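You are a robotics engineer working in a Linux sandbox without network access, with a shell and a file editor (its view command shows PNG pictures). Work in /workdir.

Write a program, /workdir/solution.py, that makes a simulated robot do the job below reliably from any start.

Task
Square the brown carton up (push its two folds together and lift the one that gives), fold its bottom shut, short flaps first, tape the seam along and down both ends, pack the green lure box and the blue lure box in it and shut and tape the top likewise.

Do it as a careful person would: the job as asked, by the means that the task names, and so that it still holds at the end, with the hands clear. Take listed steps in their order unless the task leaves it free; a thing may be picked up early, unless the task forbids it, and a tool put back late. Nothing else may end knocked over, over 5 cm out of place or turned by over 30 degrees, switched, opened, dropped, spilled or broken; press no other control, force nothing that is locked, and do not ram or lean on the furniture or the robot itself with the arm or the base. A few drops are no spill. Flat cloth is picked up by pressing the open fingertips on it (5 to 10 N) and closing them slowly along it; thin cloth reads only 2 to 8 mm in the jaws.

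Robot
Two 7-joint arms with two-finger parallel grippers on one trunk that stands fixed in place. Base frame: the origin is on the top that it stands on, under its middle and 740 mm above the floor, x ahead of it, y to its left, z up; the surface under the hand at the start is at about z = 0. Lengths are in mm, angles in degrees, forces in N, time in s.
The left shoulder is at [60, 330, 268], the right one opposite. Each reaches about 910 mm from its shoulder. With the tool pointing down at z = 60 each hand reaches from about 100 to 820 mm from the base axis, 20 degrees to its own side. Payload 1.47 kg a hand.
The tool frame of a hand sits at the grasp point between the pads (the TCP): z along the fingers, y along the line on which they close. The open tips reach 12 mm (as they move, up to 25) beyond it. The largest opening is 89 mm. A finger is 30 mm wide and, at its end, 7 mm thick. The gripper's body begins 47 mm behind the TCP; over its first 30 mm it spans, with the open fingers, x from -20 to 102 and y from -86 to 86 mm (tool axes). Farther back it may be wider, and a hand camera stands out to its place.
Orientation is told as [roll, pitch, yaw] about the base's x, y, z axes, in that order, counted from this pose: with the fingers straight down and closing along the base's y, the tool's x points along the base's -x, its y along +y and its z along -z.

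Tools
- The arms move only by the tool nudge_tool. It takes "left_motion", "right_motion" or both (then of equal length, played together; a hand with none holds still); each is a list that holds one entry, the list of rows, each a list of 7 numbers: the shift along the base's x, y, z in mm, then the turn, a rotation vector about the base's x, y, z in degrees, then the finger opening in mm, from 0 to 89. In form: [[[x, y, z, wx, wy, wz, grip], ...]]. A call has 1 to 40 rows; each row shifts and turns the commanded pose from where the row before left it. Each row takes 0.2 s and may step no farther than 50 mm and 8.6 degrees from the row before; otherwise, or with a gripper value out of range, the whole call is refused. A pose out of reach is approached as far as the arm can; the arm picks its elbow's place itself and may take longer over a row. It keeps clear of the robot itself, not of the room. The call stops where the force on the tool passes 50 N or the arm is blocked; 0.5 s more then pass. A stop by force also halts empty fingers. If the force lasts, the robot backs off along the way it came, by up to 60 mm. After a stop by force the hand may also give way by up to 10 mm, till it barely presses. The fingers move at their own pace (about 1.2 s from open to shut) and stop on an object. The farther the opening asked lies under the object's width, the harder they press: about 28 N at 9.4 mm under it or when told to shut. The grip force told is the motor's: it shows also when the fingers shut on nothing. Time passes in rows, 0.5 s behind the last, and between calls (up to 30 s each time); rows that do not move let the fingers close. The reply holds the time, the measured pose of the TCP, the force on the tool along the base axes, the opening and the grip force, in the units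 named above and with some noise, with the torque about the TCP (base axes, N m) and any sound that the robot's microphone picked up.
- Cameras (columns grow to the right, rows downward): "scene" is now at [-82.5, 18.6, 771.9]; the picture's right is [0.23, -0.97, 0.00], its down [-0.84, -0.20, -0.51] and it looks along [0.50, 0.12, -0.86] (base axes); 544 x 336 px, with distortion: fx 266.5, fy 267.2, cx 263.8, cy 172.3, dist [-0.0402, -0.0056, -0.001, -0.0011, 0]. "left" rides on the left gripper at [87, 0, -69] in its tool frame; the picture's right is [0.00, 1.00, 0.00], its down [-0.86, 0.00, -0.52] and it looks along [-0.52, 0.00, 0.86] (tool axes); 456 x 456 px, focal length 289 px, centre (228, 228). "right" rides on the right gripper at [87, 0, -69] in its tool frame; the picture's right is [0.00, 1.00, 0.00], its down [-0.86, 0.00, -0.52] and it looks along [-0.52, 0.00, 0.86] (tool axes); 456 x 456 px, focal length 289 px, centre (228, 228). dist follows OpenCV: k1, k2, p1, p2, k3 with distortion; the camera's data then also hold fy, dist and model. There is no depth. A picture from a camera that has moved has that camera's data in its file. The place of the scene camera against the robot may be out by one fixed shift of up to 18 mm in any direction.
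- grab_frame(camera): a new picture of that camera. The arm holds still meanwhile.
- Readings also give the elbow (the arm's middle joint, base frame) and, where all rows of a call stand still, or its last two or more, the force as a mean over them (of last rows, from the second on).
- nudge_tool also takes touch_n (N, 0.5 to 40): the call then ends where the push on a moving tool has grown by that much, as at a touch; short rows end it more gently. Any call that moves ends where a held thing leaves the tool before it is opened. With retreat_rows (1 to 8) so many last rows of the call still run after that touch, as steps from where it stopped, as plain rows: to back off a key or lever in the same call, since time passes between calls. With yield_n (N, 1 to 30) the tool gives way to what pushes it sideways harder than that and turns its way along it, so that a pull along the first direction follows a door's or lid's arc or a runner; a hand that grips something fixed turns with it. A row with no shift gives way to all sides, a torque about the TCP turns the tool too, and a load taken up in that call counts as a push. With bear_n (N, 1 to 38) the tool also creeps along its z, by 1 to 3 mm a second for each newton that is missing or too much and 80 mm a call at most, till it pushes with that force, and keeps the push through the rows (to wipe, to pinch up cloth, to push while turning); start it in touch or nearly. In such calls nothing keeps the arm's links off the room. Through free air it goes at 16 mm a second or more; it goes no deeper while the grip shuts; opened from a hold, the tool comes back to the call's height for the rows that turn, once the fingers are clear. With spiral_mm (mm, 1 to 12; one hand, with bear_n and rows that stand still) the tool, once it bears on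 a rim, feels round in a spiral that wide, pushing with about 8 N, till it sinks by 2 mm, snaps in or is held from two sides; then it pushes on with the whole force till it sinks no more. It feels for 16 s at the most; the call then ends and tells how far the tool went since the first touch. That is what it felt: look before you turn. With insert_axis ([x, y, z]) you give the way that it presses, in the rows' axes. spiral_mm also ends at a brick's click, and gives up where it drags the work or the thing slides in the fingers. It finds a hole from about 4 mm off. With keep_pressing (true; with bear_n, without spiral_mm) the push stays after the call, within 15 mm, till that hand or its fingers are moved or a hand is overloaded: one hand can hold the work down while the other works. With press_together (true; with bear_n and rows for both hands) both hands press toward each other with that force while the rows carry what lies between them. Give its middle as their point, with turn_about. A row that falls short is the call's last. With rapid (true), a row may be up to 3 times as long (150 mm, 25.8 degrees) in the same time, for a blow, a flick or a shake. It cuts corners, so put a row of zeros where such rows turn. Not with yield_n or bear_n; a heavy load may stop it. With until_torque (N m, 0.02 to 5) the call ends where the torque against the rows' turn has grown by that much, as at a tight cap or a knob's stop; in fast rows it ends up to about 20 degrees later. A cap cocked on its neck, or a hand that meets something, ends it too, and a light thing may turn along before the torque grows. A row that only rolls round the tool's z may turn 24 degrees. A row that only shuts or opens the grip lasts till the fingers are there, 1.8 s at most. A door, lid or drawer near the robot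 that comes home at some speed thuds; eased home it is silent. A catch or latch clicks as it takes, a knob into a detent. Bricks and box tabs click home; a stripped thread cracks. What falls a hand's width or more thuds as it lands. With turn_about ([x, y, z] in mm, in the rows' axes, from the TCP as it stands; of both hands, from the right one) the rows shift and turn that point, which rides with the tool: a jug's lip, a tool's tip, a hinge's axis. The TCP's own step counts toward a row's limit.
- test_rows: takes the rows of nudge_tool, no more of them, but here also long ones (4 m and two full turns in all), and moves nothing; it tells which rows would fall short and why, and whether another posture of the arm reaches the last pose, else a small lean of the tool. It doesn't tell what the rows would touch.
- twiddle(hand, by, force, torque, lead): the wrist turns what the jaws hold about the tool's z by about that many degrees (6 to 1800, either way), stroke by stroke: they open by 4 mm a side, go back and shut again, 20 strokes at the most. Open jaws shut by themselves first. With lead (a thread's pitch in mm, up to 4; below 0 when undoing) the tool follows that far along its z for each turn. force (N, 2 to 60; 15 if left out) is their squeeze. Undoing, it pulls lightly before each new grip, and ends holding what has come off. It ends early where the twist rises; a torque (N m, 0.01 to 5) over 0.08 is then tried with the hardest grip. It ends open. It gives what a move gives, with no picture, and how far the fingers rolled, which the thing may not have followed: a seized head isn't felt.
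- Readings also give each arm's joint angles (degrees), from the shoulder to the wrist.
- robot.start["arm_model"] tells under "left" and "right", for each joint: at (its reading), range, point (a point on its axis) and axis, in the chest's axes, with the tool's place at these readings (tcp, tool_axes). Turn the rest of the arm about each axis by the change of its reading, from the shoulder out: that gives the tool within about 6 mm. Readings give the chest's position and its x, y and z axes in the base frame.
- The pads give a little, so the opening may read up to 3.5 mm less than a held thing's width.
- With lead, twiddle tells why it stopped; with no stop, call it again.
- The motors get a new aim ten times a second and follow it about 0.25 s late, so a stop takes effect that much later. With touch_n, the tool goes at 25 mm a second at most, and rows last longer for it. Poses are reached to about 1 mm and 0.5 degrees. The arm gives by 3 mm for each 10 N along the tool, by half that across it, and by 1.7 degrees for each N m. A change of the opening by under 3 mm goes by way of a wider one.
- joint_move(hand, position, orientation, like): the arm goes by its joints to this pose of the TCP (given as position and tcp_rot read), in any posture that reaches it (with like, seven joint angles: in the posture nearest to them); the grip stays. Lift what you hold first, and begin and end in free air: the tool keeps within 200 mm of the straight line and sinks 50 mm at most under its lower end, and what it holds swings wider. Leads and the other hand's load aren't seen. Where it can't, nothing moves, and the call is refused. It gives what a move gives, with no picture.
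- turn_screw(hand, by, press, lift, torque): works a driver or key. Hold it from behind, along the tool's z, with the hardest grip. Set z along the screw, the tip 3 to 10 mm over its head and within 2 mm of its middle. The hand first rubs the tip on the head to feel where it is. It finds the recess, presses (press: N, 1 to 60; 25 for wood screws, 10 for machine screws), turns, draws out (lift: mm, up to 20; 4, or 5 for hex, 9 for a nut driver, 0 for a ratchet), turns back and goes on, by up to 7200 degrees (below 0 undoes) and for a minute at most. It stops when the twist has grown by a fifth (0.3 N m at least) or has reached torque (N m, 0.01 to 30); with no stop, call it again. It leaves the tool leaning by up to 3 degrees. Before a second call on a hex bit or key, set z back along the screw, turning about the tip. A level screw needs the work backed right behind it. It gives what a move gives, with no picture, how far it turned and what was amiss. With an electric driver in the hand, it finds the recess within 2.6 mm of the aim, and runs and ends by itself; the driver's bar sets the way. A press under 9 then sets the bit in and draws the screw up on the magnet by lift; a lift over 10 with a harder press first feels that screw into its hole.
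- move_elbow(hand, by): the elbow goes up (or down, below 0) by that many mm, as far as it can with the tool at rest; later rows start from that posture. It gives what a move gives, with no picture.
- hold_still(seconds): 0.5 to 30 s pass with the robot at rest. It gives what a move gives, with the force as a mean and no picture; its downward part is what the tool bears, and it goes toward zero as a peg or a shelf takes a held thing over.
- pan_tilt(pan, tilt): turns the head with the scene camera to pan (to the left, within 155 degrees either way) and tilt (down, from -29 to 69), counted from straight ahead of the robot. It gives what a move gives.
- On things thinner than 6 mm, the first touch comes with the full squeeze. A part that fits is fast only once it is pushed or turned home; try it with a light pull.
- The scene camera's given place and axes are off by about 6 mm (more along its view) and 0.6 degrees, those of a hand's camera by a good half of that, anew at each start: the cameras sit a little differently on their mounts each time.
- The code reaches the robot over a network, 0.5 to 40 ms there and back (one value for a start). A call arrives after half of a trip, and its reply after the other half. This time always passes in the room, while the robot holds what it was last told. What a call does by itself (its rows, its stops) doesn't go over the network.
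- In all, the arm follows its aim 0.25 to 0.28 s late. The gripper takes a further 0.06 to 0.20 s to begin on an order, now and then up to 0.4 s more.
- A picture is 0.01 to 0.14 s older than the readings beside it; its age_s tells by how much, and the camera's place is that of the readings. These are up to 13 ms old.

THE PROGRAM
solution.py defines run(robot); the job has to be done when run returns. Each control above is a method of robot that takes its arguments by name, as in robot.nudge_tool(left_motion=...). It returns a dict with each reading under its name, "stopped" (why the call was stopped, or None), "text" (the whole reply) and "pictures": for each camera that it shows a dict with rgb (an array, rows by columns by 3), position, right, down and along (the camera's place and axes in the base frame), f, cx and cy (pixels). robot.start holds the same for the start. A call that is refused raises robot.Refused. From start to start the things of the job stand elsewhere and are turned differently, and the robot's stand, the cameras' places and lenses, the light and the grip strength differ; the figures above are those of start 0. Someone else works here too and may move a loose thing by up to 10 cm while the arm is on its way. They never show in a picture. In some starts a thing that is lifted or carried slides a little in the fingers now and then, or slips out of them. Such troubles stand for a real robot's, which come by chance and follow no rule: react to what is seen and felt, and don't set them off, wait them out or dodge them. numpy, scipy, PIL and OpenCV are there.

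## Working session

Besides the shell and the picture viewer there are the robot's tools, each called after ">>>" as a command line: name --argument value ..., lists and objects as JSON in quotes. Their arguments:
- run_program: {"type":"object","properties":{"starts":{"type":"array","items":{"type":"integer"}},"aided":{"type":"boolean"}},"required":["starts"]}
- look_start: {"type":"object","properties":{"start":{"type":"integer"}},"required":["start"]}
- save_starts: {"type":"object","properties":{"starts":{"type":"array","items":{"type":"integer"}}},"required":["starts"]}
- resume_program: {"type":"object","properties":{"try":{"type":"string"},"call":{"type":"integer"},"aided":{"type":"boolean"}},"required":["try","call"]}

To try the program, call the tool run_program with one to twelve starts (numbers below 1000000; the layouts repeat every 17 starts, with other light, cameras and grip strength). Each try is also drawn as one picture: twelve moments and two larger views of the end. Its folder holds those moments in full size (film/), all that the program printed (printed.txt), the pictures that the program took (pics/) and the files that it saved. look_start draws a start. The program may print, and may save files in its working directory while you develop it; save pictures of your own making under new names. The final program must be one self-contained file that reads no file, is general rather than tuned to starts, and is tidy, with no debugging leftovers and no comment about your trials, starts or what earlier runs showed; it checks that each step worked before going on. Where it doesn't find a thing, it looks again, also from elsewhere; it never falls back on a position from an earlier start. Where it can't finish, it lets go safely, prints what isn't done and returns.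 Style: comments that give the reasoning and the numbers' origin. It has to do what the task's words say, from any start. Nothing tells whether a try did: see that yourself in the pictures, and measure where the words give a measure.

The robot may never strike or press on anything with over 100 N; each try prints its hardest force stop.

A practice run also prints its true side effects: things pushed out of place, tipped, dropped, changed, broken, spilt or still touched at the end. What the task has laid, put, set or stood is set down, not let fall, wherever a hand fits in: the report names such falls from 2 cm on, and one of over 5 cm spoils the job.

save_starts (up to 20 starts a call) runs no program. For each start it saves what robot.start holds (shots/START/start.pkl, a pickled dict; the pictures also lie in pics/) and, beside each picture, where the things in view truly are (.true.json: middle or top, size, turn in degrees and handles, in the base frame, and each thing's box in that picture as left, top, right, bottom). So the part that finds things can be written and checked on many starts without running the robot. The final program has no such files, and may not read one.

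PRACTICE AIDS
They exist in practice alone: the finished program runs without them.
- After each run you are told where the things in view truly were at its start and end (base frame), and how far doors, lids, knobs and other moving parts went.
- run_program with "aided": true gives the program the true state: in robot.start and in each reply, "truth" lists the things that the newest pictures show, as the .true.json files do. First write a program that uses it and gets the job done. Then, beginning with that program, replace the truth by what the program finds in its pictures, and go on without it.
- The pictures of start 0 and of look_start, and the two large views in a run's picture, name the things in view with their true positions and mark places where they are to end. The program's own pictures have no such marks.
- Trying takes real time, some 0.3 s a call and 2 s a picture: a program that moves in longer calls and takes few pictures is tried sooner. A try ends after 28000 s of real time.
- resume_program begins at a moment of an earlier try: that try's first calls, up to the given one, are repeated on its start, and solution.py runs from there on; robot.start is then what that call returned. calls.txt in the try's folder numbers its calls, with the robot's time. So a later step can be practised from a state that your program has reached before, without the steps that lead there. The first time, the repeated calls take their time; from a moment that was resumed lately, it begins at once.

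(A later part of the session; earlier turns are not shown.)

```bash
cd /workdir; cat src/a_geom.py src/b_arm.py
```

```text
"""Square up a flat carton, tape its bottom, pack two lure boxes and tape its top.

Lengths are in mm, angles in degrees and forces in N, all in the robot's base frame.
A pose is a pair (TCP, matrix whose columns are the tool's axes).
"""
import contextlib
import itertools
import re

import cv2
import numpy as np
from scipy.spatial.transform import Rotation

X, Y, Z = np.eye(3)
LEFT, RIGHT = HANDS = ('left', 'right')
SIDE = {LEFT: 1, RIGHT: -1}
OTHER = {LEFT: RIGHT, RIGHT: LEFT}
TOOL_DOWN = np.diag([-1., 1., -1.])       # the attitude that roll, pitch and yaw count from

# The carton, as measured with the hand cameras.
LONG, SHORT, CARD = 220., 150., 4.        # inside lengths of its walls; thickness of the card
FLAP = 76.                                # from a flap's crease to its edge
LONG_CREASE, SHORT_CREASE = 43.3, 39.3    # the flaps' creases, from the middle of the walls
HALF_OPEN = LONG_CREASE + FLAP            # height of that middle when it stands on open flaps
HALF_SHUT = LONG_CREASE + CARD / 2        # and when it stands on shut ones
END = LONG / 2 + CARD                     # from the middle to the outside of an end wall
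FLAT = LONG + SHORT                       # from fold to fold while it is flat
# How far the upper flaps (the short ones, the far one, the near one) are folded in at each stage.
OPEN, SHORT_IN, AJAR, SHUT = (0, 0, 0), (80, 0, 0), (87, 45, 45), (90, 90, 90)
LURE_BOX = np.array([165., 50., 32.])
LURES = ('green', 'blue')

# The tape gun lies on its side. Its axes: a from handle to roller, c up, b = c x a; the origin is
# on the bench under the middle of its outline.
ROLL_AT, ROLL_RADIUS, HUB_RADIUS, ROLL_TOP = np.array([37., 10., 0.]), 56., 38., 54.
KNOB_RADIUS = 14.                         # it stands 4 mm proud of the hub, over the centre of mass
ROLLER_AT, ROLLER_RADIUS = np.array([141., -50., 29.]), 12.5
HANDLE_AT, HANDLE_SIZE = np.array([-88., -17., 29.]), np.array([126., 22., 30.])
TAPE_RUN = np.array([[84., 40., 0.], [132., -42., 0.]])       # from the roll to the roller
GUN_PLATE = np.array([[-38., -30., 0.], [-38., 24., 0.], [70., 24., 0.], [150., -42., 0.], [143., -60., 0.]])
GUN_BALLS = [(141, -50, 29, 28), (100, -30, 29, 35), (34, 10, 29, 62), (-70, -17, 29, 20),
             (-110, -17, 29, 20), (-145, -17, 29, 20)]     # middles and radii that cover it
GUN_GRASP = np.array([-51., -17., 31.5])  # as near to the roll as the fingers fit
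# The fingers slant along the handle, so that the wrist is above the gun while taping. At 47 degrees
# the handle's end meets the palm, which keeps the gun's weight from turning it any farther.
GUN_SLANT = 45.5
GUN_END = np.array([-130., -17., 29.])    # pinched here, the handle's end swings past the palm
# How it can come to rest, as (slope, roll): on its plate, upside down, on roll and roller, on roll and
# handle; and roughly so on its back, or leaning on something.
RESTING = [(0, 0), (-4, 180), (48, -90), (-21, -90)]
LEANING = [(0, 90), (35, -45), (35, -135), (15, 0), (15, 180)]

# Places chosen so that both arms reach all that they must with room to spare.
SQUARING_FOLD = np.array([320., 105., 0.])    # the flat carton's left fold
DRAG_AT = 130.                                # from there to the fingers that slide it
WORK_PLACE = np.array([300., -35., 0.])       # the standing carton, its long side along y


class Trouble(Exception):
    """A step did not do what it should."""


def vec(*values):
    return np.array(values, float)


def unit(v):
    return np.asarray(v, float) / np.linalg.norm(v)


def cos(angle):
    return np.cos(np.radians(angle))


def sin(angle):
    return np.sin(np.radians(angle))


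def wrap(angle, period=360):
    return (angle + period / 2) % period - period / 2


def heading(yaw):
    return vec(cos(yaw), sin(yaw), 0)


def yaw_of(v):
    return np.degrees(np.arctan2(v[1], v[0]))


def level(point, z=0.):
    return vec(point[0], point[1], z)


def rot(axis, angle):
    return cv2.Rodrigues(unit(axis) * np.radians(angle))[0]


def turn_between(start, end):
    return Rotation.from_matrix(end @ start.T).as_rotvec(degrees=True)


def attitude(along, camera):
    """Tool axes with the fingers along one direction and the camera toward another."""
    z = unit(along)
    x = unit(camera - z * (camera @ z))
    return np.column_stack([x, np.cross(z, x), z])


def upright(camera, lean=0.):
    """Fingers down; the wrist leans toward the camera's side, or away from it when below 0."""
    return attitude(-Z * cos(lean) - camera * sin(lean), camera)


def looking_down(place, side):
    """The pose that puts the hand's camera at a place, looking straight down, on that side of the fingers."""
    axes = upright(side, -31.2)
    return place - axes @ vec(87, 0, -69), axes


def gun_axes(forward):
    return np.column_stack([forward, np.cross(Z, forward), Z])


def gun_attitude(yaw, slope, roll):
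    """The gun's axes with its nose sloping down, rolled about its handle."""
    return rot(Z, yaw) @ rot(Y, slope) @ rot(X, roll)


def gun_in_hand(slant, grasp):
    """The gun's origin and axes in the frame of the tool that holds it so."""
    axes = upright(X, -slant).T
    return -axes @ grasp, axes


def tip_length(opening):
    """How far the tips reach beyond the TCP: 12.2 when open, and they swing on 55 mm links."""
    return 12.2 + np.sqrt(55 ** 2 - (35.5 - (89 - opening) / 2) ** 2) - 42.


def on_tips(point, axes, opening=0.):
    """The pose that puts the fingertips' leading edge at a point below them. Tips are 30 wide."""
    edge = -15 * np.clip(axes[2, 0] / sin(3), -1, 1)
    return point - axes @ vec(edge, 0, tip_length(opening)), axes


def shifted(pose, by):
    return pose[0] + by, pose[1]


def backed_off(pose, distance):
    return shifted(pose, -pose[1][:, 2] * distance)


def swung(pose, pivot, turn):
    return pivot + turn @ (pose[0] - pivot), turn @ pose[1]


def steps_between(start, end, step, turn):
    shift, angle = np.linalg.norm(end[0] - start[0]), np.linalg.norm(turn_between(start[1], end[1]))
    return max(1, int(np.ceil(max(shift / step, angle / turn) - 1e-6)))


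def blend(start, end, count):
    """So many evenly spaced poses, the last of which is the end."""
    turn = np.radians(turn_between(start[1], end[1]))
    return [(start[0] + (end[0] - start[0]) * t, cv2.Rodrigues(turn * t)[0] @ start[1])
            for t in np.arange(1, count + 1) / count]


def block_distance(points, block):
    """Distance of points from a block (middle, axes, half sizes); below 0 inside it."""
    middle, axes, half = block
    beyond = np.abs((points - middle) @ axes) - half
    return np.linalg.norm(np.maximum(beyond, 0), axis=-1) + np.minimum(beyond.max(axis=-1), 0)


def block_corners(block):
    middle, axes, half = block
    return middle + (np.array(list(itertools.product((-1, 1), repeat=3))) * half) @ axes.T


def block_between(low, high):
    return (vec(*low) + high) / 2, np.eye(3), (vec(*high) - low) / 2


class Carton:
    """The standing carton: its middle on the bench, its long direction (to the left), its waist's height."""

    def __init__(self, middle, along, waist, skew=0., flaps=OPEN):
        self.middle, self.along, self.waist, self.skew, self.flaps = level(middle), unit(level(along)), waist, skew, flaps
        self.ahead = np.cross(self.along, Z)
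        self.across = rot(Z, -skew) @ self.ahead       # the way its end walls run
        self.top = waist + HALF_SHUT

    def in_place(self):
        return np.linalg.norm(self.middle - WORK_PLACE) < 25 and self.along @ Y > cos(8)

    def at(self, ahead, along, height):
        return self.middle + self.ahead * ahead + self.along * along + Z * height

    def block(self):
        top = self.top + FLAP * cos(min(self.flaps))
        return self.at(0, 0, top / 2), np.column_stack([self.ahead, self.along, Z]), vec(SHORT / 2 + CARD, END, top / 2)

    def on_flap(self, outward, axes, angle, radius, opening=0., aside=0.):
        """The pose in which the fingertips touch an upper flap from outside, folded in by an angle.

        radius counts from the crease to the tips' inner edge, which keeps its place on the card and so does
        not drag the carton. aside counts along the crease (to the left on a long flap, ahead on a short one)."""
        if abs(outward @ self.along) > .5:
            crease = self.at(aside, 0, self.waist + SHORT_CREASE) + outward * (LONG + CARD) / 2
        else:
            crease = self.at(0, aside, self.waist + LONG_CREASE) + outward * (SHORT + CARD) / 2
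        up, out = Z * cos(angle) - outward * sin(angle), Z * sin(angle) + outward * cos(angle)
        tips = np.array([axes @ vec(x, y * (7 + opening / 2), tip_length(opening)) for x in (-15, 15) for y in (-1, 1)])
        tcp = crease + up * radius - axes @ vec(-15 * np.sign(axes[:, 0] @ outward), 0, tip_length(opening))
        return tcp + out * (CARD / 2 - ((tcp + tips - crease) @ out).min()), axes


def lure_block(middle, along):
    return level(middle, max(middle[2], LURE_BOX[2] / 2)), np.column_stack([along, np.cross(Z, along), Z]), LURE_BOX / 2


def flat_block(fold, across):
    """The flat carton from the middle of its left fold and the direction from its right fold to that."""
    return (level(fold - across * FLAT / 2, 6), np.column_stack([np.cross(across, Z), across, Z]),
            vec(HALF_OPEN, FLAT / 2, 6))


def rim(block):
    """Points round a lying block's outline, 10 mm over the bench."""
    t = np.linspace(-1, 1, 13)
    square = np.vstack([np.column_stack([t, 0 * t + side, 0 * t]) for side in (-1, 1)])
    points = block[0] + (np.vstack([square, square[:, [1, 0, 2]]]) * block[2]) @ block[1].T
    return points * vec(1, 1, 0) + Z * 10


def gap_between(one, other):
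    return min(block_distance(rim(one), other).min(), block_distance(level(other[0], 10), one))

# ---------------------------------------------------------------------------------------------
# Arms and room
# ---------------------------------------------------------------------------------------------

# What the arms keep out of, measured with the head camera and widened to hold wherever it stands.
SOCKS = [block_between((380, 250, 0), (500, 440, 60)), block_between((365, -900, 0), (500, -615, 62))]
ROOM = SOCKS + [block_between(*corners) for corners in (
    ((-900, -900, -200), (900, 900, 0)),        # the bench
    ((-900, -900, 0), (900, -685, 1200)),       # the wall on the right
    ((485, -900, 630), (900, 900, 665)),        # the shelf
    ((500, 30, 0), (900, 480, 70)),             # the baskets
    ((500, -900, 0), (900, -400, 125)),
    ((-100, -45, 0), (20, 45, 130)))]           # the foot of the head's mast
ROOM.append((vec(620, -170, 75), rot(Y, 36), vec(100, 270, 165)))     # the leaning leaflet
ROOM.append((vec(-58, 0, 400), rot(Y, -4), vec(36, 32, 420)))         # the head's mast

# Balls (link, share of its length, sideways offset, radius) that cover the upper arm and the forearm's two parts.
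# The robot's own guard keeps 20 mm farther off the shoulder than its housing reaches.
ARM_BALLS = np.array([[0, 0, -20, 70], [0, 0, 62, 74], [0, .4, 55, 62], [0, .5, 0, 52], [0, .75, 0, 52], [0, 1, 0, 52],
                      [1, 0, -76, 52], [1, .7, -58, 50], [1, 0, 0, 52], [1, 1, 0, 50],
                      [2, .3, 0, 45], [2, .5, -45, 32], [2, .75, -60, 30], [2, 1, -45, 42], [2, 1, 25, 45]])
# Balls (x, y, z in the tool's axes, radius) that cover the wrist, the gripper and its camera.
HAND_BALLS = np.array([[0, 0, -260, 48], [0, 0, -215, 48], [0, 0, -170, 48], [0, 0, -130, 48],
                       [0, 0, -90, 42], [0, 45, -75, 35], [0, -45, -75, 35], [85, 0, -80, 27],
                       [-40, 0, -105, 25]], float)
FINGER_BALLS = np.array([[0, 30, -5, 27], [0, -30, -5, 27]], float)
NO_LOAD = np.empty((0, 4))
# Joint angles that keep each arm out of the other's way and of the head camera's view of the work.
REST = {LEFT: vec(36, -58, -35, 133, -29, 98, 10), RIGHT: vec(15, -38, -30, 126, -17, 87, -8)}
LEAST_MARGIN = -3.     # the balls and blocks are all a little too large
HOLD_FORCE = 25.       # at a friction of 0.3, enough to hold the carton against the tape gun's push


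class Arm:
    """One arm's kinematics, for many postures (rows of seven angles) at once."""

    def __init__(self, model, chest, side):
        self.zero = np.radians(model['at'])
        self.low, self.high = np.array(model['range'], float).T
        self.axes = np.array([unit(axis) for axis in model['axis']])
        self.cross = np.array([np.cross(np.eye(3), axis) for axis in self.axes])
        points = np.vstack([model['point'], model['tcp']]) + chest
        self.base, self.links = points[0], np.diff(points, axis=0)
        u, _, v = np.linalg.svd(np.array(model['tool_axes'], float).T)
        self.tool = u @ v
        self.to_bend = -230 * np.sign(self.links[3] @ self.axes[4])     # the forearm is cranked
        straight = self.forward(np.zeros((1, 7)))[3][0]
        self.sideways = -side * np.sign(straight[1::2] @ straight[1])   # the left arm's angles are mirrored
        # Postures to search from: elbow up and forearm ahead.
        self.seeds = np.random.RandomState(0).uniform([-70, -50, -80, 70, -70, 30, -170],
                                                      [90, 40, 80, 160, 70, 110, 170], (48, 7))

    def forward(self, postures):
        """TCP, tool axes, and a point on each joint with its axis."""
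        angles = (np.radians(postures) - self.zero)[..., None, None]
        turns = np.eye(3) + np.sin(angles) * self.cross + (1 - np.cos(angles)) * (self.cross @ self.cross)
        for joint in range(1, 7):
            turns[:, joint] = turns[:, joint - 1] @ turns[:, joint]
        points = self.base + np.cumsum(np.einsum('nkij,kj->nki', turns, self.links), axis=1)
        joints = np.concatenate([np.broadcast_to(self.base, (len(points), 1, 3)), points[:, :6]], axis=1)
        return points[:, 6], turns[:, 6] @ self.tool, joints, np.einsum('nkij,kj->nki', turns, self.axes)

    def solve(self, pose, postures, rounds):
        """Least change of the postures that reaches a pose, as the arm's own control moves it."""
        for _ in range(rounds):
            tcp, tool, joints, axes = self.forward(postures)
            turn = Rotation.from_matrix(pose[1] @ tool.transpose(0, 2, 1)).as_rotvec()
            miss = np.hstack([pose[0] - tcp, 200 * turn])       # a radian counts as 200 mm
            error = np.linalg.norm(miss, axis=1)
            miss *= (80 / np.maximum(error, 80))[:, None]
            jacobian = np.concatenate([np.cross(axes, tcp[:, None] - joints), 200 * axes], axis=2)
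            damped = np.linalg.solve(jacobian.transpose(0, 2, 1) @ jacobian + 60 * np.eye(6), miss[..., None])
            postures = np.clip(postures + np.degrees(jacobian @ damped)[..., 0], self.low, self.high)
        return postures, error

    def balls(self, postures, extra=None):
        """Middles and radii of balls that cover the arm from the shoulder to the hand."""
        tcp, tool, joints, axes = self.forward(postures)
        bend = joints[:, 4] + axes[:, 4] * self.to_bend
        starts = np.stack([joints[:, 1], joints[:, 3], bend], axis=1)
        ends = np.stack([joints[:, 2], bend, joints[:, 4]], axis=1)
        link = ARM_BALLS[:, 0].astype(int)
        middles = (starts[:, link] + (ends - starts)[:, link] * ARM_BALLS[:, 1:2]
                   + (axes[:, 1::2] * self.sideways[:, None])[:, link] * ARM_BALLS[:, 2:3])
        hand = HAND_BALLS if extra is None else np.vstack([HAND_BALLS, extra])
        middles = np.concatenate([middles, tcp[:, None] + hand[:, :3] @ tool.transpose(0, 2, 1)], axis=1)
        return middles, np.r_[ARM_BALLS[:, 3], hand[:, 3]]

    def clearance(self, postures, blocks, balls=None, extra=None):
        """The least gap to some blocks and balls, to the robot's two pedestals and to its own shoulder."""
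        middles, radii = self.balls(postures, extra)
        gap = np.min([block_distance(middles, block) for block in blocks], axis=0)
        fore = np.count_nonzero(ARM_BALLS[:, 0] < 2) + 2        # only what lies beyond can meet its own arm
        for side, first in ((1, fore), (-1, 0)):
            nearest = np.clip(middles * Z, 0, 270) + level(self.base * vec(1, side, 1))
            gap[:, first:] = np.minimum(gap, np.linalg.norm(middles - nearest, axis=2) - 62)[:, first:]
        own = np.linalg.norm(middles[:, fore:, None] - middles[:, None, :3], axis=3) - 58
        gap[:, fore:] = np.minimum(gap[:, fore:], own.min(axis=2))
        gap[:, :2] = 999        # the shoulder only turns on the spot
        if balls is not None:
            away = np.linalg.norm(middles[:, :, None] - balls[0], axis=3) - balls[1]
            gap = np.minimum(gap, away.min(axis=2))
        return (gap - radii).min(axis=1)

    def postures_for(self, poses, present, balls=None, blocks=()):
        """Postures at the first pose from which the arm can run through the rest, and their margins."""
        starts, error = self.solve(poses[0], np.vstack([present, self.seeds]), 45)
        starts = starts[(error < .5) & (starts[:, 5] > -10) & (np.abs(starts[:, [2, 4]]) < 125).all(axis=1)]
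        postures, margin = starts, np.full(len(starts), 999.)
        path = [poses[0]] + [pose for a, b in zip(poses, poses[1:])
                             for pose in blend(a, b, steps_between(a, b, 35, 10))]
        for pose in path if len(starts) else ():
            before = postures
            postures, error = self.solve(pose, postures, 4)
            to_limit = np.minimum(postures - self.low, self.high - postures).min(axis=1)
            jump = np.abs(postures - before).max(axis=1)        # large near a singular posture
            # A degree to a joint's end counts as 3 mm of room.
            margin = np.min([margin, 3 * to_limit, 110 - 2.5 * jump, np.where(error < 2, 999, -999),
                             self.clearance(postures, ROOM + list(blocks), balls)], axis=0)
        return starts, margin

    def route_margin(self, start, ends, blocks, balls, extra):
        """Room along the joints' straight way to each end posture; its very ends count for less."""
        t = np.linspace(0, 1, 15)[1:]
        way = (start + (ends - start)[:, None] * t[:, None]).reshape(-1, 7)
        gap = self.clearance(way, blocks, balls, extra).reshape(len(ends), -1)
        here = self.clearance(start[None], blocks, balls, extra)
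        grace = np.maximum(20 - here, 0) * (1 - t) ** 2 + np.maximum(20 - gap[:, -1:], 0) * t ** 2
        # joint_move refuses ways that stray 200 mm from the straight line or sink by 50 mm.
        tcp = self.forward(way)[0].reshape(len(ends), -1, 3)
        first, last = self.forward(start[None])[0][0], tcp[:, -1:]
        line = last - first
        along = np.clip(((tcp - first) * line).sum(axis=2) / ((line ** 2).sum(axis=2) + 1e-6), 0, 1)
        stray = np.linalg.norm(tcp - first - along[..., None] * line, axis=2)
        sink = np.minimum(first[2], last[..., 2]) - tcp[..., 2]
        return np.min([gap + grace, 195 - stray, 3 * (48 - sink)], axis=0).min(axis=1)


def rows_through(poses, opening):
    return [[*map(float, b[0] - a[0]), *map(float, turn_between(a[1], b[1])), float(opening)]
            for a, b in zip(poses, poses[1:])]


class Rig:
    """The robot's controls, with the commanded poses kept and the replies checked."""

    def __init__(self, robot):
        self.robot, self.last = robot, dict(robot.start)
        chest = vec(*self.last['chest position'])
        self.arm = {hand: Arm(self.last['arm_model'][hand], chest, SIDE[hand]) for hand in HANDS}
        self.pose = {hand: self.measured(hand) for hand in HANDS}
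        self.opening = {hand: min(self.width(hand), 89.) for hand in HANDS}
        self.load = {hand: NO_LOAD for hand in HANDS}               # balls round what a hand holds
        self.things = {}                                            # blocks round what lies about
        self.sounds = []

    def measured(self, hand):
        turn = Rotation.from_euler('xyz', self.last[hand + '_tcp_rot'], degrees=True)
        return vec(*self.last[hand + '_position']), turn.as_matrix() @ TOOL_DOWN

    def force(self, hand):
        return vec(*self.last[hand + '_wrist_force'])

    def width(self, hand):
        return self.last[hand + '_width']

    def holds(self, hand):
        return self.opening[hand] == 0 and self.width(hand) > 1.5 and self.last[hand + '_grip_force'] > 5

    def posture(self, hand):
        return vec(*self.last[hand + '_joint angles'])

    def balls(self, hand):
        middles, radii = self.arm[hand].balls(self.posture(hand)[None], np.vstack([FINGER_BALLS, self.load[hand]]))
        return middles[0], radii

    def call(self, control, **arguments):
        reply = getattr(self.robot, control)(**arguments)
        self.last.update(reply)
        for heard in re.findall(r'^heard: (.*)$', reply['text'], re.M):
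            self.sounds += heard.split(', ')
        return reply

    def wait(self, seconds):
        self.call('hold_still', seconds=seconds)

    def move(self, paths, step=40., grip=None, settle=0, **options):
        """Run hands through equally long lists of poses. Tells whether a touch ended the move.

        grip gives new openings; settle adds rows at rest, over which the force is averaged."""
        self.opening.update(grip or {})
        ways = {hand: [self.pose[hand]] for hand in paths}
        for ends in zip(*paths.values()):
            count = max(steps_between(way[-1], end, step, 8.) for way, end in zip(ways.values(), ends))
            for way, end in zip(ways.values(), ends):
                way += blend(way[-1], end, count)
        ways = {hand: way[1:] + way[-1:] * settle for hand, way in ways.items()}
        while any(ways.values()):
            motions = {hand + '_motion': [rows_through([self.pose[hand]] + way[:40], self.opening[hand])]
                       for hand, way in ways.items()}
            reply = self.call('nudge_tool', **motions, **options)
            stop, short = reply['stopped'], 'out of reach' in reply['text']
            if not stop and not short:
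                self.pose.update({hand: way[:40][-1] for hand, way in ways.items()})
                ways = {hand: way[40:] for hand, way in ways.items()}
                continue
            self.pose.update({hand: self.measured(hand) for hand in (HANDS if stop else paths)})
            if stop and 'as was asked' in stop:
                return True
            slipped = re.search(r'row (\d+) \((left|right) hand\): the held thing left', stop or '')
            if slipped and not len(self.load[slipped[2]]):
                # A flap that slid out from between empty fingers is no loss: go on from that row.
                rest = {hand: way[min(int(slipped[1]), len(way) - 1):] for hand, way in ways.items()}
                return self.move(rest, step, **options)
            raise Trouble(stop or 'a pose is out of reach')
        self.check_loads()
        return False

    def check_loads(self):
        for hand in HANDS:
            if len(self.load[hand]) and not self.holds(hand):
                raise Trouble(f'what the {hand} hand held has slipped out')

    def go(self, hand, *poses, grip=None, **options):
        return self.move({hand: list(poses)}, grip=None if grip is None else {hand: grip}, **options)

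    def shift(self, hand, by, **options):
        return self.go(hand, shifted(self.pose[hand], by), **options)

    def set_grip(self, **openings):
        self.move({hand: [self.pose[hand]] for hand in openings}, grip=openings)

    def press(self, hand, direction, force, stiffness, most, free=np.zeros(3)):
        """Advance by small steps till the hand pushes with a force; free is what it reads in the air.

        Unlike a stop by touch, this leaves the other hand's push as it is. Tells the way gone."""
        gone = 0.
        for _ in range(20):
            missing = force + (self.force(hand) - free) @ direction
            if abs(missing) < 1 + .1 * force:
                return gone
            step = float(np.clip(missing / stiffness, -6, 6))
            gone += step
            if abs(gone) > most:
                break
            self.shift(hand, direction * step, step=3, settle=3)
        raise Trouble(f'the {hand} hand finds nothing firm to press on')

    def hold_down(self, hand, most):
        """Bear on the carton. The arm yields sideways as it does, at 2 N a mm; that push is taken out
        again, for it would use up the carton's friction on the bench."""
        self.press(hand, -Z, HOLD_FORCE, 3, most)
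        self.shift(hand, level(self.force(hand)) / 2, settle=2)

    def margin(self, hand, poses, blocks=()):
        """The best margin with which a hand could run through these poses."""
        return self.arm[hand].postures_for(poses, self.posture(hand), self.balls(OTHER[hand]), blocks)[1].max(initial=-999)

    def reaches(self, hand, poses):
        """The robot's own word on whether a hand can run through these poses from where it is."""
        rows = rows_through([self.pose[hand], *poses], self.opening[hand])
        return 'every row is in reach' in self.robot.test_rows(**{hand + '_motion': [rows]})['text']

    def travel(self, hand, poses, mind_other=True):
        """Go through free air to the first pose, in a posture that suits the others as well."""
        other = self.balls(OTHER[hand]) if mind_other else None
        ends, margins = self.arm[hand].postures_for(poses, self.posture(hand), other)
        if margins.max(initial=-999) < LEAST_MARGIN:
            raise Trouble(f'the {hand} hand cannot reach {np.round(poses[0][0])}')
        good = margins >= min(margins.max() - 8, 30)
        self.assume(hand, ends[good], margins[good])

    def travel_best(self, hand, ways, blocks):
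        """Travel to the start of the way that leaves most room, the earlier the better. Tells which that is."""
        margins = [min(self.margin(hand, way, blocks), 20) for way in ways]
        if max(margins, default=-999) < LEAST_MARGIN:
            raise Trouble(f'the {hand} hand has no room')
        self.travel(hand, ways[np.argmax(margins)])
        return np.argmax(margins)

    def rest(self, *hands):
        for hand in hands:
            if np.abs(self.posture(hand) - REST[hand]).max() > 6:
                self.assume(hand, REST[hand][None])

    def assume(self, hand, ends, margins=0):
        """Move by the joints, clear of everything, into the best of some postures."""
        arm, other = self.arm[hand], self.balls(OTHER[hand])
        blocks, extra = ROOM + list(self.things.values()), np.vstack([FINGER_BALLS, self.load[hand]])
        chance = np.random.RandomState(1)
        for refusals in range(8):
            start = self.posture(hand)
            rooms = arm.route_margin(start, ends, blocks, other, extra)
            pick = (3 * np.minimum(rooms, 25) + .5 * np.minimum(margins, 50) - .06 * np.abs(ends - start).sum(axis=1)).argmax()
            end, room = ends[pick], -999 if refusals % 2 else rooms[pick]
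            route = [end]
            if room < 12:
                # Go round by way of a posture between the two with the hand raised or drawn in.
                between = (start + end) / 2
                vias = between + chance.uniform(-1, 1, (150, 7)) * vec(35, 30, 30, 30, 30, 30, 40) * (1 + refusals / 6)
                vias = np.clip(vias, arm.low + 10, arm.high - 10)
                rooms = np.min([arm.clearance(vias, blocks, other, extra)] + [
                    arm.route_margin(posture, vias, blocks, other, extra) for posture in (start, end)], axis=0)
                pick = (np.minimum(rooms, 30) - .02 * np.abs(vias - between).sum(axis=1)).argmax()
                if rooms[pick] > room:
                    room, route = rooms[pick], [vias[pick], end]
            if room >= LEAST_MARGIN and all(self.joint_move(hand, posture) for posture in route):
                return
        raise Trouble(f'the {hand} hand has no free way')

    def joint_move(self, hand, posture):
        """Tells whether the robot's own guard let the arm go."""
        tcp, tool = [part[0] for part in self.arm[hand].forward(posture[None])[:2]]
        angles = Rotation.from_matrix(tool @ TOOL_DOWN.T).as_euler('xyz', degrees=True)
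        try:
            reply = self.call('joint_move', hand=hand, position=tcp.tolist(), orientation=angles.tolist(), like=posture.tolist())
        except self.robot.Refused:
            return False
        self.pose.update({each: self.measured(each) for each in (HANDS if reply['stopped'] else [hand])})
        if reply['stopped']:
            raise Trouble(reply['stopped'])
        self.check_loads()
        return True
```

```bash
cd /workdir; sed -n 1,470p src/d_job.py
```

```text
# ---------------------------------------------------------------------------------------------
# The job
# ---------------------------------------------------------------------------------------------

OVERVIEW = vec(220, -80, 500)                    # from here a hand's camera sees the flat carton wherever it lies
GUN_STATION = vec(270, -510, 0), heading(13)     # where the gun is easy to pick up
TURNING_PLACE = vec(305, -435, 0)                # round here its handle can swing clear of everything

# The bench that the carton and the hands round it need; the second block is under the left camera
# while that hand leans back from the rising wall.
WORK_AREA = [block_between((70, -330, 0), (470, 20, 60)), block_between((190, 20, 0), (470, 135, 60)),
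             block_between((285, 135, 0), (355, 270, 60))]

ATTEMPTS = 5
TOP_FORCE, END_FORCE = 7.5, 6.6      # tape takes from 4 N on; on an end wall, over 6 lever the jaws open
GUN_LIFT = vec(20, 10, 170)      # steeply, for the roller points at a basket
TAIL = 36.             # how far the roller runs down each end; with the tape's free end that makes the leaflet's 50
ROLLER_OUT = END + ROLLER_RADIUS
# The gun's way back over the carton, as stations: along the seam, above the top, rise of the handle.
TO_LEFT_END = [(-100, 60, 45), (END, 45, 60), (ROLLER_OUT + 20, 10, 82), (ROLLER_OUT + 10, -TAIL, 92)]
# Balls round the fingertips and knuckles of jaws that are 80 open.
OPEN_JAWS = np.array([[x, side * y, z, radius] for side in (1, -1)
                      for x, y, z, radius in ((-9, 44, 5, 6), (9, 44, 5, 6), (0, 50, -25, 16), (0, 62, -60, 22))])


class Job:
    def __init__(self, robot):
        self.rig = Rig(robot)
        self.eyes = Eyes(self.rig)
        self.gun_home = None        # where the gun was found
        self.gun_in_hand = None     # its origin and axes in the right tool's frame
        self.strip_laid = False     # from when a strip has reached its end till it has been looked at
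        self.put_back = None        # how to be rid of what a hand is carrying
        self.loose = list(LURES)    # the lure boxes that are not packed yet
        self.over_carton = set()    # and those that have been lifted to be packed

    def let_go(self):
        """Put down what is being carried, and bring the hands up and away from whatever they touch."""
        rig = self.rig
        put_back, self.put_back = self.put_back, None
        if put_back:
            try:
                put_back()
            except Trouble:
                self.put_back = put_back if any(map(rig.holds, HANDS)) else None
                if self.put_back:
                    raise
        for hand in HANDS:
            rig.load[hand] = NO_LOAD
            if rig.holds(hand):
                rig.set_grip(**{hand: min(rig.width(hand) + 7, 89)})
        for hand in sorted(HANDS, key=lambda hand: -rig.pose[hand][0][2]):
            rise = 280 - rig.pose[hand][0][2]
            if rise > 0:
                with contextlib.suppress(Trouble):      # as high as it goes will do
                    rig.go(hand, backed_off(rig.pose[hand], 15), shifted(backed_off(rig.pose[hand], 15), Z * rise), step=25)
        rig.rest(*sorted(HANDS, key=lambda hand: SIDE[hand] * rig.pose[hand][0][1], reverse=True))

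    def recover(self):
        for _ in range(3):
            try:
                return self.let_go()
            except (Trouble, self.rig.robot.Refused) as trouble:
                print(f'Could not get the hands clear: {trouble}.')

    def tare(self, hand):
        """What a hand reads in free air, with whatever it holds."""
        self.rig.go(hand, self.rig.pose[hand], settle=6)
        return self.rig.force(hand)

    def survey(self):
        rig = self.rig
        rig.call('pan_tilt', pan=0, tilt=62)
        rig.rest(*HANDS)
        self.gun_home = self.eyes.gun()
        for name in LURES:
            self.eyes.lure(name)
        self.eyes.calibrate(OVERVIEW, [-X])

    def slide(self, options, obstacles=(), force=8):
        """Draw something flat over the bench under the two open fingertips. Of some options
        (hand, lean, poses) the most upright one is taken that leaves the arm enough room."""
        rig = self.rig
        for hand, _, poses in sorted(options, key=lambda option: abs(option[1]) / 10 - min(rig.margin(
                option[0], [shifted(option[2][0], Z * 110)] + option[2], obstacles), 20)):
            rig.travel(hand, [shifted(poses[0], Z * 110)] + poses)
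            if rig.reaches(hand, poses):
                break
            rig.rest(hand)
        else:
            raise Trouble('no hand can slide it')
        rig.go(hand, shifted(poses[0], Z * 10), grip=89)
        if not rig.go(hand, shifted(poses[0], -Z * 14), step=3, touch_n=3):
            raise Trouble('the fingers met nothing to slide')
        rig.go(hand, *[(level(tcp, rig.pose[hand][0][2]), axes) for tcp, axes in poses[1:]], step=15, bear_n=force)
        rig.pose[hand] = rig.measured(hand)
        rig.shift(hand, Z * 120)
        rig.rest(hand)

    def drag(self, top, goal, along, turn, force=8):
        """Where the jaws cannot get at a thing, the fingertips draw it away by its top, turning it on the way."""
        self.slide([(hand, lean, [on_tips(top + level(goal - top) * t, upright(rot(Z, turn * t + side) @ unit(along), lean), 89)
                                  for t in np.linspace(0, 1, 6)])
                    for hand in HANDS for side in (90, -90) for lean in (5, 20, 35, -20, -35)], [self.rig.things['carton']], force)

    # ----- the lure boxes -----

    @staticmethod
    def on_lure(middle, camera, lean):
        """The pose that holds a lure box across its width, with the pads 18 mm down its sides.

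        A hand that must lean away from something also holds the box farther toward that end."""
        return middle - camera * 2.2 * lean + Z * (20 + .1 * lean), upright(camera, -lean)

    def lure_way(self, place, camera, end, lean, height):
        grasp = self.on_lure(place, camera, lean)
        away = level(grasp[0] - self.rig.arm[LEFT].base)        # it rises slantwise, off the left shoulder
        away *= max(215 / np.linalg.norm(away) - 1, 0) / 190
        return [shifted(grasp, (Z + away) * 120), grasp, shifted(grasp, (Z + away) * height), shifted(end, Z * height), end]

    def plan_lure(self, name, goals, height, leans):
        """How best to take a lure box to one of some goals (middle, camera direction).

        Tells the merit, the hand, the camera's direction on taking it, the lean and the last pose."""
        rig = self.rig
        middle, along = self.eyes.lure(name)
        others = [block for other, block in rig.things.items() if other != name]
        best = None
        for lean, hand, camera in itertools.product(leans, HANDS, (along, -along)):
            for goal in goals:
                way = self.lure_way(middle, camera, self.on_lure(*goal, lean), lean, height)
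                jaws = way[1][0] + OPEN_JAWS[:, :3] @ way[1][1].T
                margin = min(rig.margin(hand, way[:2], [rig.things['carton']]), 30,
                             *(3 * (block_distance(jaws, block) - OPEN_JAWS[:, 3]).min() for block in others))
                if best is not None and margin - .3 * lean < best[0]:
                    break
                merit = min(rig.margin(hand, way), margin) - .3 * lean - .03 * np.linalg.norm(turn_between(way[0][1], way[-1][1]))
                if best is None or merit > best[0]:
                    best = merit, hand, camera, lean, way[-1]
            if best[0] > 22:
                break
        return best

    def carry_lure(self, name, plan, height, opening):
        rig = self.rig
        _, hand, camera, lean, end = plan
        rig.set_grip(**{hand: 80})
        rig.travel(hand, self.lure_way(rig.things[name][0], camera, end, lean, height))
        seen = self.eyes.lure_below(hand, rig.things[name])
        way = seen and self.lure_way(seen[0], seen[1] * np.sign(seen[1] @ camera), end, lean, height)
        if not way or not rig.reaches(hand, way):
            raise Trouble(f'the {name} lure box is not where it was')
        rig.go(hand, shifted(way[1], Z * 45))
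        if rig.go(hand, way[1], step=5, touch_n=6):
            raise Trouble(f'the fingers landed on something beside the {name} lure box')
        rig.set_grip(**{hand: 0})
        if abs(rig.width(hand) - LURE_BOX[1]) > 5:
            raise Trouble(f'the {name} lure box is not in the fingers')

        def put(above, pose, opening):
            rig.go(hand, above, step=30)
            if not (rig.go(hand, shifted(pose, Z * 20), step=5, touch_n=10) or rig.go(hand, shifted(pose, -Z * 20), step=2.5, touch_n=3)):
                raise Trouble('the lure box found no ground')
            if rig.pose[hand][0][2] > pose[0][2] + 15:
                raise Trouble('the lure box has landed on something')
            self.put_back, rig.load[hand] = None, NO_LOAD
            rig.set_grip(**{hand: opening})
            rig.shift(hand, Z * max(height, 110), step=25)

        def put_back():
            if rig.holds(hand):
                rig.go(hand, (level(rig.pose[hand][0], way[2][0][2]), rig.pose[hand][1]), step=30)
                put(way[2], way[1], 75)

        del rig.things[name]
        rig.load[hand] = np.array([[x, 0, 20, 30] for x in (-60, 0, 60)])
        self.put_back = put_back
        rig.go(hand, way[2], step=30)
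        put(way[3], end, opening)
        return hand

    def parking_place(self, name, sweep, gap):
        """The nearest place on the left where a lure box is out of the carton's way by some gap."""
        here = self.rig.things[name]
        others = [block for other, block in self.rig.things.items() if other != name]
        others.append(block_between((-100, 270, 0), (120, 395, 200)))      # the left arm's foot
        places = [lure_block(vec(x, y, 0), heading(yaw))
                  for x in range(70, 311, 15) for y in range(60, 361, 15) for yaw in (0, 30, 60, 90, 120, 150)]
        # Within 215 of the left arm's foot a box is hard to take up again.
        places.sort(key=lambda place: np.linalg.norm(place[0] - here[0]) + 60 * (1 - abs(place[1][:, 0] @ here[1][:, 0]))
                    + 6 * max(215 - np.linalg.norm(level(place[0] - self.rig.arm[LEFT].base)), 0))
        for place in places:
            if (rim(place)[:, 1].max() < 385 and all(gap_between(place, block) > gap for block in (*WORK_AREA, *sweep))
                    and all(gap_between(place, block) > 28 for block in others + SOCKS + ROOM[-3:])):
                return place[0], place[1][:, 0]
        raise Trouble(f'there is no room to set the {name} lure box aside')

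    def set_aside(self, name, sweep=(), gap=14):
        goal, along = self.parking_place(name, sweep, gap)
        plan = self.plan_lure(name, [(goal, along), (goal, -along)], 42, (0, 14, 26))
        if plan[0] > -5:
            self.rig.rest(self.carry_lure(name, plan, 42, 75))
        else:
            middle, axes, _ = self.rig.things[name]
            self.drag(level(middle, LURE_BOX[2]), goal, axes[:, 0], wrap(yaw_of(along) - yaw_of(axes[:, 0]), 180))

    def make_room(self, sweep=()):
        """Set aside the lure boxes that lie where the carton is worked on, or on the blocks that it will sweep."""
        rig = self.rig
        for gap in (14, 14, 22, 30, 30):       # the head camera may see a box nearer than it is
            for name in self.loose:
                self.eyes.lure(name)
            in_the_way = [name for name in self.loose if min(gap_between(rig.things[name], block) for block in (*WORK_AREA, *sweep)) < 0]
            if not in_the_way:
                return
            self.set_aside(max(in_the_way, key=lambda name: rig.things[name][0][1]), sweep, gap)
        raise Trouble('the lure boxes stay in the way')

    # ----- squaring the carton up -----

    def drag_way(self, fold, across, count):
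        """Places (left fold, direction) that the flat carton passes on its way to be squared.

        It turns about the fingers, and keeps back where a corner would swing into the leaflet."""
        turn = wrap(90 - yaw_of(across))
        start, end = fold - across * DRAG_AT, SQUARING_FOLD - Y * DRAG_AT
        way = []
        for t in np.linspace(0, 1, count + 1):
            direction = rot(Z, turn * t) @ across
            fold_now = start + (end - start) * t + direction * DRAG_AT
            beyond = rim(flat_block(fold_now, direction))[:, 0].max() - SQUARING_FOLD[0] - HALF_OPEN
            way.append((fold_now - X * max(beyond, 0) * (t > 0), direction))
        return way

    def place_flat(self):
        """Slide the flat carton to where both hands can work on its folds."""
        rig = self.rig
        twist = before = 0.
        for _ in range(5):
            self.make_room([flat_block(*place) for place in self.drag_way(*self.eyes.lying()[:2], 10)])
            fold, across, _ = self.eyes.lying()
            turn = wrap(90 - yaw_of(across))
            if np.linalg.norm(fold - SQUARING_FOLD) < 12 and abs(turn) < 3:
                return fold, across
            # The fingertips slip round on the card. So they turn farther, by what the last slide showed.
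            followed = np.clip((before - turn) / twist, .4, 1) if abs(twist) > 5 else 1
            twist, before = np.clip(turn / followed, -max(abs(turn), 60), max(abs(turn), 60)), turn
            self.slide([(LEFT, lean, [
                on_tips(place - direction * DRAG_AT + Z * 13, upright(rot(Z, twist * step / 10) @ across * sign, lean * sign), 89)
                for step, (place, direction) in enumerate(self.drag_way(fold, across, 10))])
                for sign in (-1, 1) for lean in (0, 15, 30)])
        raise Trouble('the flat carton does not slide into place')

    def aim_camera(self):
        """Set the head camera finely at the work place: from two opposite sides, the hand camera's own error cancels."""
        fold, across = self.place_flat()
        self.eyes.calibrate(level(fold - across * FLAT / 2, 380), [X, -X])

    def square_up(self):
        """The left fingers stop the left fold; the right ones push the other, which gives, and lift it."""
        rig = self.rig
        if self.eyes.lying(opened=True)[2] > 30:
            return
        fold, across = self.place_flat()

        def edge_at(point, axes):
            return point - axes @ vec(-15, 0, tip_length(0)), axes

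        def lifted(angle):
            """The right fold swings about the crease 150 away; the fingers stay pressed into it by the bite."""
            bite = np.interp(angle, (2, 6, 14, 30, 80, 110), (19, 19, 9, 5, 5, 0))
            radius = np.interp(angle, (80, 120), (SHORT, SHORT - 15))
            return across * (bite - radius * cos(angle) - CARD * sin(angle)) + Z * radius * sin(angle)

        def swing(*angles):
            rig.go(RIGHT, *[shifted(touch, across * 19 + lifted(angle) - lifted(2)) for angle in np.hstack(angles)])

        stop = edge_at(fold + Z * 2, upright(across, 2))
        leant = [edge_at(fold + Z * (1 + 30 * sin(lean)), upright(across, lean)) for lean in range(6, 27, 4)]
        pusher = edge_at(fold - across * FLAT + Z, upright(-across, -3))
        rig.set_grip(left=0, right=0)
        before = {LEFT: shifted(stop, across * 12), RIGHT: shifted(pusher, -across * 12)}
        rig.travel(LEFT, [shifted(before[LEFT], Z * 130), stop] + leant)
        rig.travel(RIGHT, [shifted(before[RIGHT], Z * 130), pusher] + [
            shifted(pusher, lifted(angle) - lifted(0)) for angle in (30, 60, 98)], mind_other=False)
        rig.move({hand: [shifted(before[hand], Z * 9)] for hand in HANDS}, step=25)
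        rig.move({hand: [before[hand]] for hand in HANDS}, step=1.5)      # the tips may graze the bench
        rig.go(LEFT, stop, step=5)
        if not rig.shift(RIGHT, across * 30, step=3, touch_n=8):
            raise Trouble('the fingers did not meet the folds')
        touch = rig.pose[RIGHT]
        rig.shift(RIGHT, across * 19, step=3)
        swing(np.linspace(3, 8, 7), np.linspace(10.5, 55, 17))
        rig.go(LEFT, *leant)       # the left wall is coming up where the hand was
        swing(np.linspace(58, 98, 15))
        rig.wait(30)               # creases that are held past square spring back less
        swing(np.linspace(95, 30, 23))
        rig.move({RIGHT: [shifted(rig.pose[RIGHT], (Z - across) * 30), shifted(rig.pose[RIGHT], Z * 170 - across * 50)],
                  LEFT: [shifted(rig.pose[LEFT], (Z + across) * 30), (fold + across * 60 + Z * 200, upright(across))]})
        rig.rest(RIGHT, LEFT)
        if self.eyes.lying(opened=True)[2] < 30:
            raise Trouble('the carton did not open')

    def stand_up(self):
        """Take the opened carton by a bottom flap and stand it bottom up."""
        rig = self.rig
        if self.eyes.stands():
            return
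        self.make_room()
        fold, across, opened = self.eyes.lying(opened=True)
        ahead = np.cross(across, Z)
        crease = fold + (across + Z) * CARD / 2
        # The hand comes down at 59 degrees onto the flap's end, so that it is still above the carton
        # after a quarter turn. Its body cannot lean with the wall by more than 32 degrees.
        square = attitude(ahead * cos(59) - Z * sin(59), Z)
        square_at = crease - ahead * (HALF_OPEN - 2) + Z * 100
        pinch = swung((square_at, square), crease, rot(ahead, 90 - opened))[0], rot(ahead, min(90 - opened, 32)) @ square
        righted = [swung((square_at, square), crease, rot(ahead, lean)) for lean in np.linspace(min(90 - opened, 32), 0, 6)]
        middle, aim = crease - across * (LONG + CARD) / 2 + Z * (SHORT + CARD) / 2, vec(250, WORK_PLACE[1], 0)
        turned = []
        for t in np.linspace(0, 1, 13):
            place = level(middle + (aim - middle) * t, np.interp(t, (0, .5, 1), (115, 200, 200)))
            turn = rot(Z, wrap(90 - yaw_of(across)) * t) @ rot(across, 90 * t)
            turned.append((place + turn @ (square_at - middle), turn @ square))
        # Hanging from one flap, the carton droops by 6 degrees.
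        hanging = swung(turned[-1], turned[-1][0] - Z * 80, rot(X, -5.8))
        hanging = level(hanging[0], 2 * HALF_OPEN + 22), hanging[1]
        # It comes down behind the top flap's edge, more steeply so that its wrist keeps off the head's mast.
        before = pinch[0] - ahead * 33 + Z * 12, rot(pinch[1][:, 1], -12) @ pinch[1]
        above = shifted(before, across * 20 + Z * 75)
        rig.set_grip(left=65)
        rig.travel(LEFT, [above, before, pinch] + righted + turned + [hanging])
        rig.go(LEFT, before)
        rig.go(LEFT, pinch, step=15)
        rig.set_grip(left=0)
        if not 2 < rig.width(LEFT) < 12:
            raise Trouble('the flap is not in the fingers')

        def set_down():
            if rig.holds(LEFT) and not rig.shift(LEFT, -Z * 220, step=4, touch_n=2):
                raise Trouble('the carton found no ground')

        rig.load[LEFT], self.put_back = np.array([[0, 0, 0, 20]]), set_down
        rig.go(LEFT, *righted, *turned, hanging)
        set_down()
        rig.load[LEFT], self.put_back = NO_LOAD, None
        rig.set_grip(left=50)
        rig.shift(LEFT, vec(20, 0, 100))
        rig.things['carton'] = Carton(aim, Y, HALF_OPEN).block()
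        rig.rest(LEFT)
        if not self.eyes.stands():
            raise Trouble('the carton does not stand')

    def set_square(self):
        """The carton still stands as a rhomboid: shear it past square by its end flaps till it stays."""
        beyond = 40.        # creases that are held for 20 s spring back by about so much
        for _ in range(4):
            carton = self.eyes.standing(HALF_OPEN, OPEN, skews=SKEWS)
            if abs(carton.skew) < 3.5 and carton.in_place():
                return
            self.make_room()
            self.shear(carton, 0 if abs(carton.skew) < 3.5 else -np.sign(carton.skew) * beyond)
            beyond += 2
        raise Trouble('the carton does not stay square')

    def shear(self, carton, skew):
        """Pinch both end flaps, shear the carton so far, and leave it square at the work place."""
        rig = self.rig

        def pinch(hand, middle, across, skew):
            along = rot(Z, 90 + skew) @ across
            return level(middle + along * SIDE[hand] * (LONG + CARD) / 2, 2 * HALF_OPEN - 13), upright(across)

        def way(hand, one, other):
            (a, b), (c, d), (e, f) = zip(one, other)
            return [pinch(hand, a + (b - a) * t, unit(c + (d - c) * t), e + (f - e) * t) for t in np.linspace(0, 1, 19)]

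        found, beyond, square = (carton.middle, carton.across, carton.skew), (vec(230, WORK_PLACE[1], 0), X, skew), (WORK_PLACE, X, 0)
        rig.set_grip(left=70, right=70)
        for hand in HANDS:
            rig.travel(hand, [shifted(pinch(hand, *found), Z * 80)] + [pinch(hand, *state) for state in (found, beyond, square)], mind_other=False)
        rig.move({hand: [shifted(pinch(hand, *found), Z * 35)] for hand in HANDS})
        if rig.move({hand: [pinch(hand, *found)] for hand in HANDS}, step=5, touch_n=5):
            raise Trouble('the fingers landed on a flap')
        rig.set_grip(left=0, right=0)
        if not all(2 < rig.width(hand) < 7 for hand in HANDS):
            raise Trouble('the flaps are not in the fingers')
        if skew:
            rig.move({hand: way(hand, found, beyond) for hand in HANDS})
            rig.wait(20)
        rig.move({hand: way(hand, beyond if skew else found, square) for hand in HANDS})
        rig.set_grip(left=50, right=50)
        rig.move({hand: [shifted(rig.pose[hand], Z * 80)] for hand in HANDS})
        rig.things['carton'] = Carton(WORK_PLACE, Y, HALF_OPEN).block()
        rig.rest(RIGHT, LEFT)

    # ----- the flaps -----

    def fold_pair(self, carton, outward, lean, opening, radius, angle, back):
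        """Fold two facing flaps at once, so that the pushes cancel and the light carton stays put."""
        rig = self.rig

        def at(hand, angle):
            return carton.on_flap(outward[hand], upright(outward[hand], lean), angle, radius, opening)

        rig.set_grip(left=opening, right=opening)
        for hand in (RIGHT, LEFT):
            rig.travel(hand, [shifted(at(hand, 0), outward[hand] * 20 + Z * 70), at(hand, 0), at(hand, angle)])
        rig.move({hand: [shifted(at(hand, 0), outward[hand] * 15)]
                  + [at(hand, a) for a in np.arange(0, angle + 1, 6)] for hand in HANDS})
        rig.wait(3)
        if min(np.linalg.norm(rig.force(hand)) for hand in HANDS) < 2:
            raise Trouble('a hand has missed its flap')
        rig.move({hand: [at(hand, a) for a in np.linspace(angle, back, 8)]
                  + [shifted(at(hand, back), outward[hand] * 30 + Z * 100)] for hand in HANDS})
        rig.rest(RIGHT, LEFT)

    def fold_bottom(self):
        """Creases give back 65 degrees, and the long flaps jam on short ones that stand up by over 5."""
        carton = self.carton(HALF_OPEN, OPEN, SHORT_IN, AJAR)
        if carton.flaps != AJAR:
            self.fold_pair(carton, {LEFT: carton.along, RIGHT: -carton.along}, 12, 0, 60, 150, 65)
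            carton = self.carton(HALF_OPEN, OPEN, SHORT_IN)
            if carton.flaps != SHORT_IN:
                raise Trouble('the short flaps stay up')
        self.fold_pair(carton, {LEFT: -carton.ahead, RIGHT: carton.ahead}, 14, 60, 52, 78, 35)
        if self.carton(HALF_OPEN, SHORT_IN, AJAR).flaps != AJAR:
            raise Trouble('the long flaps stay up')

    def fold_top(self):
        """The goods leave no room to fold the short flaps past flat, so they spring up again unless
        the left hand holds them down until the far long flap lies over them."""
        rig = self.rig
        carton = self.carton(HALF_SHUT, OPEN, AJAR)
        along, ahead = carton.along, carton.ahead

        def holder(angle):      # its left finger folds the left flap; at the end its right one is on the other
            radius = np.interp(angle, (45, 90), (64, 67.5))
            tips = carton.at(-20, (LONG + CARD) / 2 - radius * sin(angle) - 44.5 + 2 * cos(angle),
                             carton.waist + SHORT_CREASE + radius * cos(angle) + 2 * sin(angle))
            return on_tips(tips, upright(ahead, -20), 89)

        def short(angle):       # between the left hand and the far flap, whose edge its knuckles must miss
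            return carton.on_flap(-along, upright(-along, 30), angle, np.interp(angle, (45, 90), (62, 56)), aside=16)

        def far(angle):
            return carton.on_flap(ahead, upright(ahead, 28), angle, 64, aside=-70)

        def near(angle):
            return carton.on_flap(-ahead, upright(-ahead, 14), angle, 52, 60, aside=-70)

        rig.set_grip(left=89, right=0)
        rig.travel(LEFT, [shifted(holder(0), along * 15 + Z * 80), holder(0), holder(97)])
        rig.travel(RIGHT, [shifted(short(0), Z * 80 - along * 20), short(0), short(97)])
        rig.move({LEFT: [shifted(holder(0), along * 15)] + [holder(a) for a in np.linspace(0, 45, 9)],
                  RIGHT: [shifted(short(0), -along * 15)] + [short(a) for a in np.linspace(0, 45, 9)]})
        rig.go(RIGHT, *[short(a) for a in np.linspace(50, 93, 9)])
        rig.go(LEFT, *[holder(a) for a in np.linspace(50, 93, 9)])
        rig.go(RIGHT, shifted(short(93), Z * 25 - along * 10), shifted(short(93), Z * 140 - along * 70), step=25)
        rig.press(LEFT, -Z, HOLD_FORCE, 3, 30)
        rig.travel(RIGHT, [shifted(far(0), ahead * 20 + Z * 70), far(0), far(50)], mind_other=False)
        rig.go(RIGHT, shifted(far(0), ahead * 15))
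        if rig.go(RIGHT, *[far(a) for a in np.linspace(0, 54, 14)], touch_n=15):      # a crease alone takes 8
            raise Trouble('the far flap jams on a short one')
        rig.go(LEFT, shifted(rig.pose[LEFT], Z * 20 - ahead * 7), shifted(rig.pose[LEFT], Z * 110 - ahead * 35 + along * 40), step=15)
        rig.go(RIGHT, *[far(a) for a in np.linspace(60, 88, 6)])
        rig.press(RIGHT, -Z, HOLD_FORCE, 3, 20)
        rig.set_grip(left=60)
        rig.travel(LEFT, [shifted(near(0), Z * 70 - ahead * 25), near(0), near(78)], mind_other=False)
```

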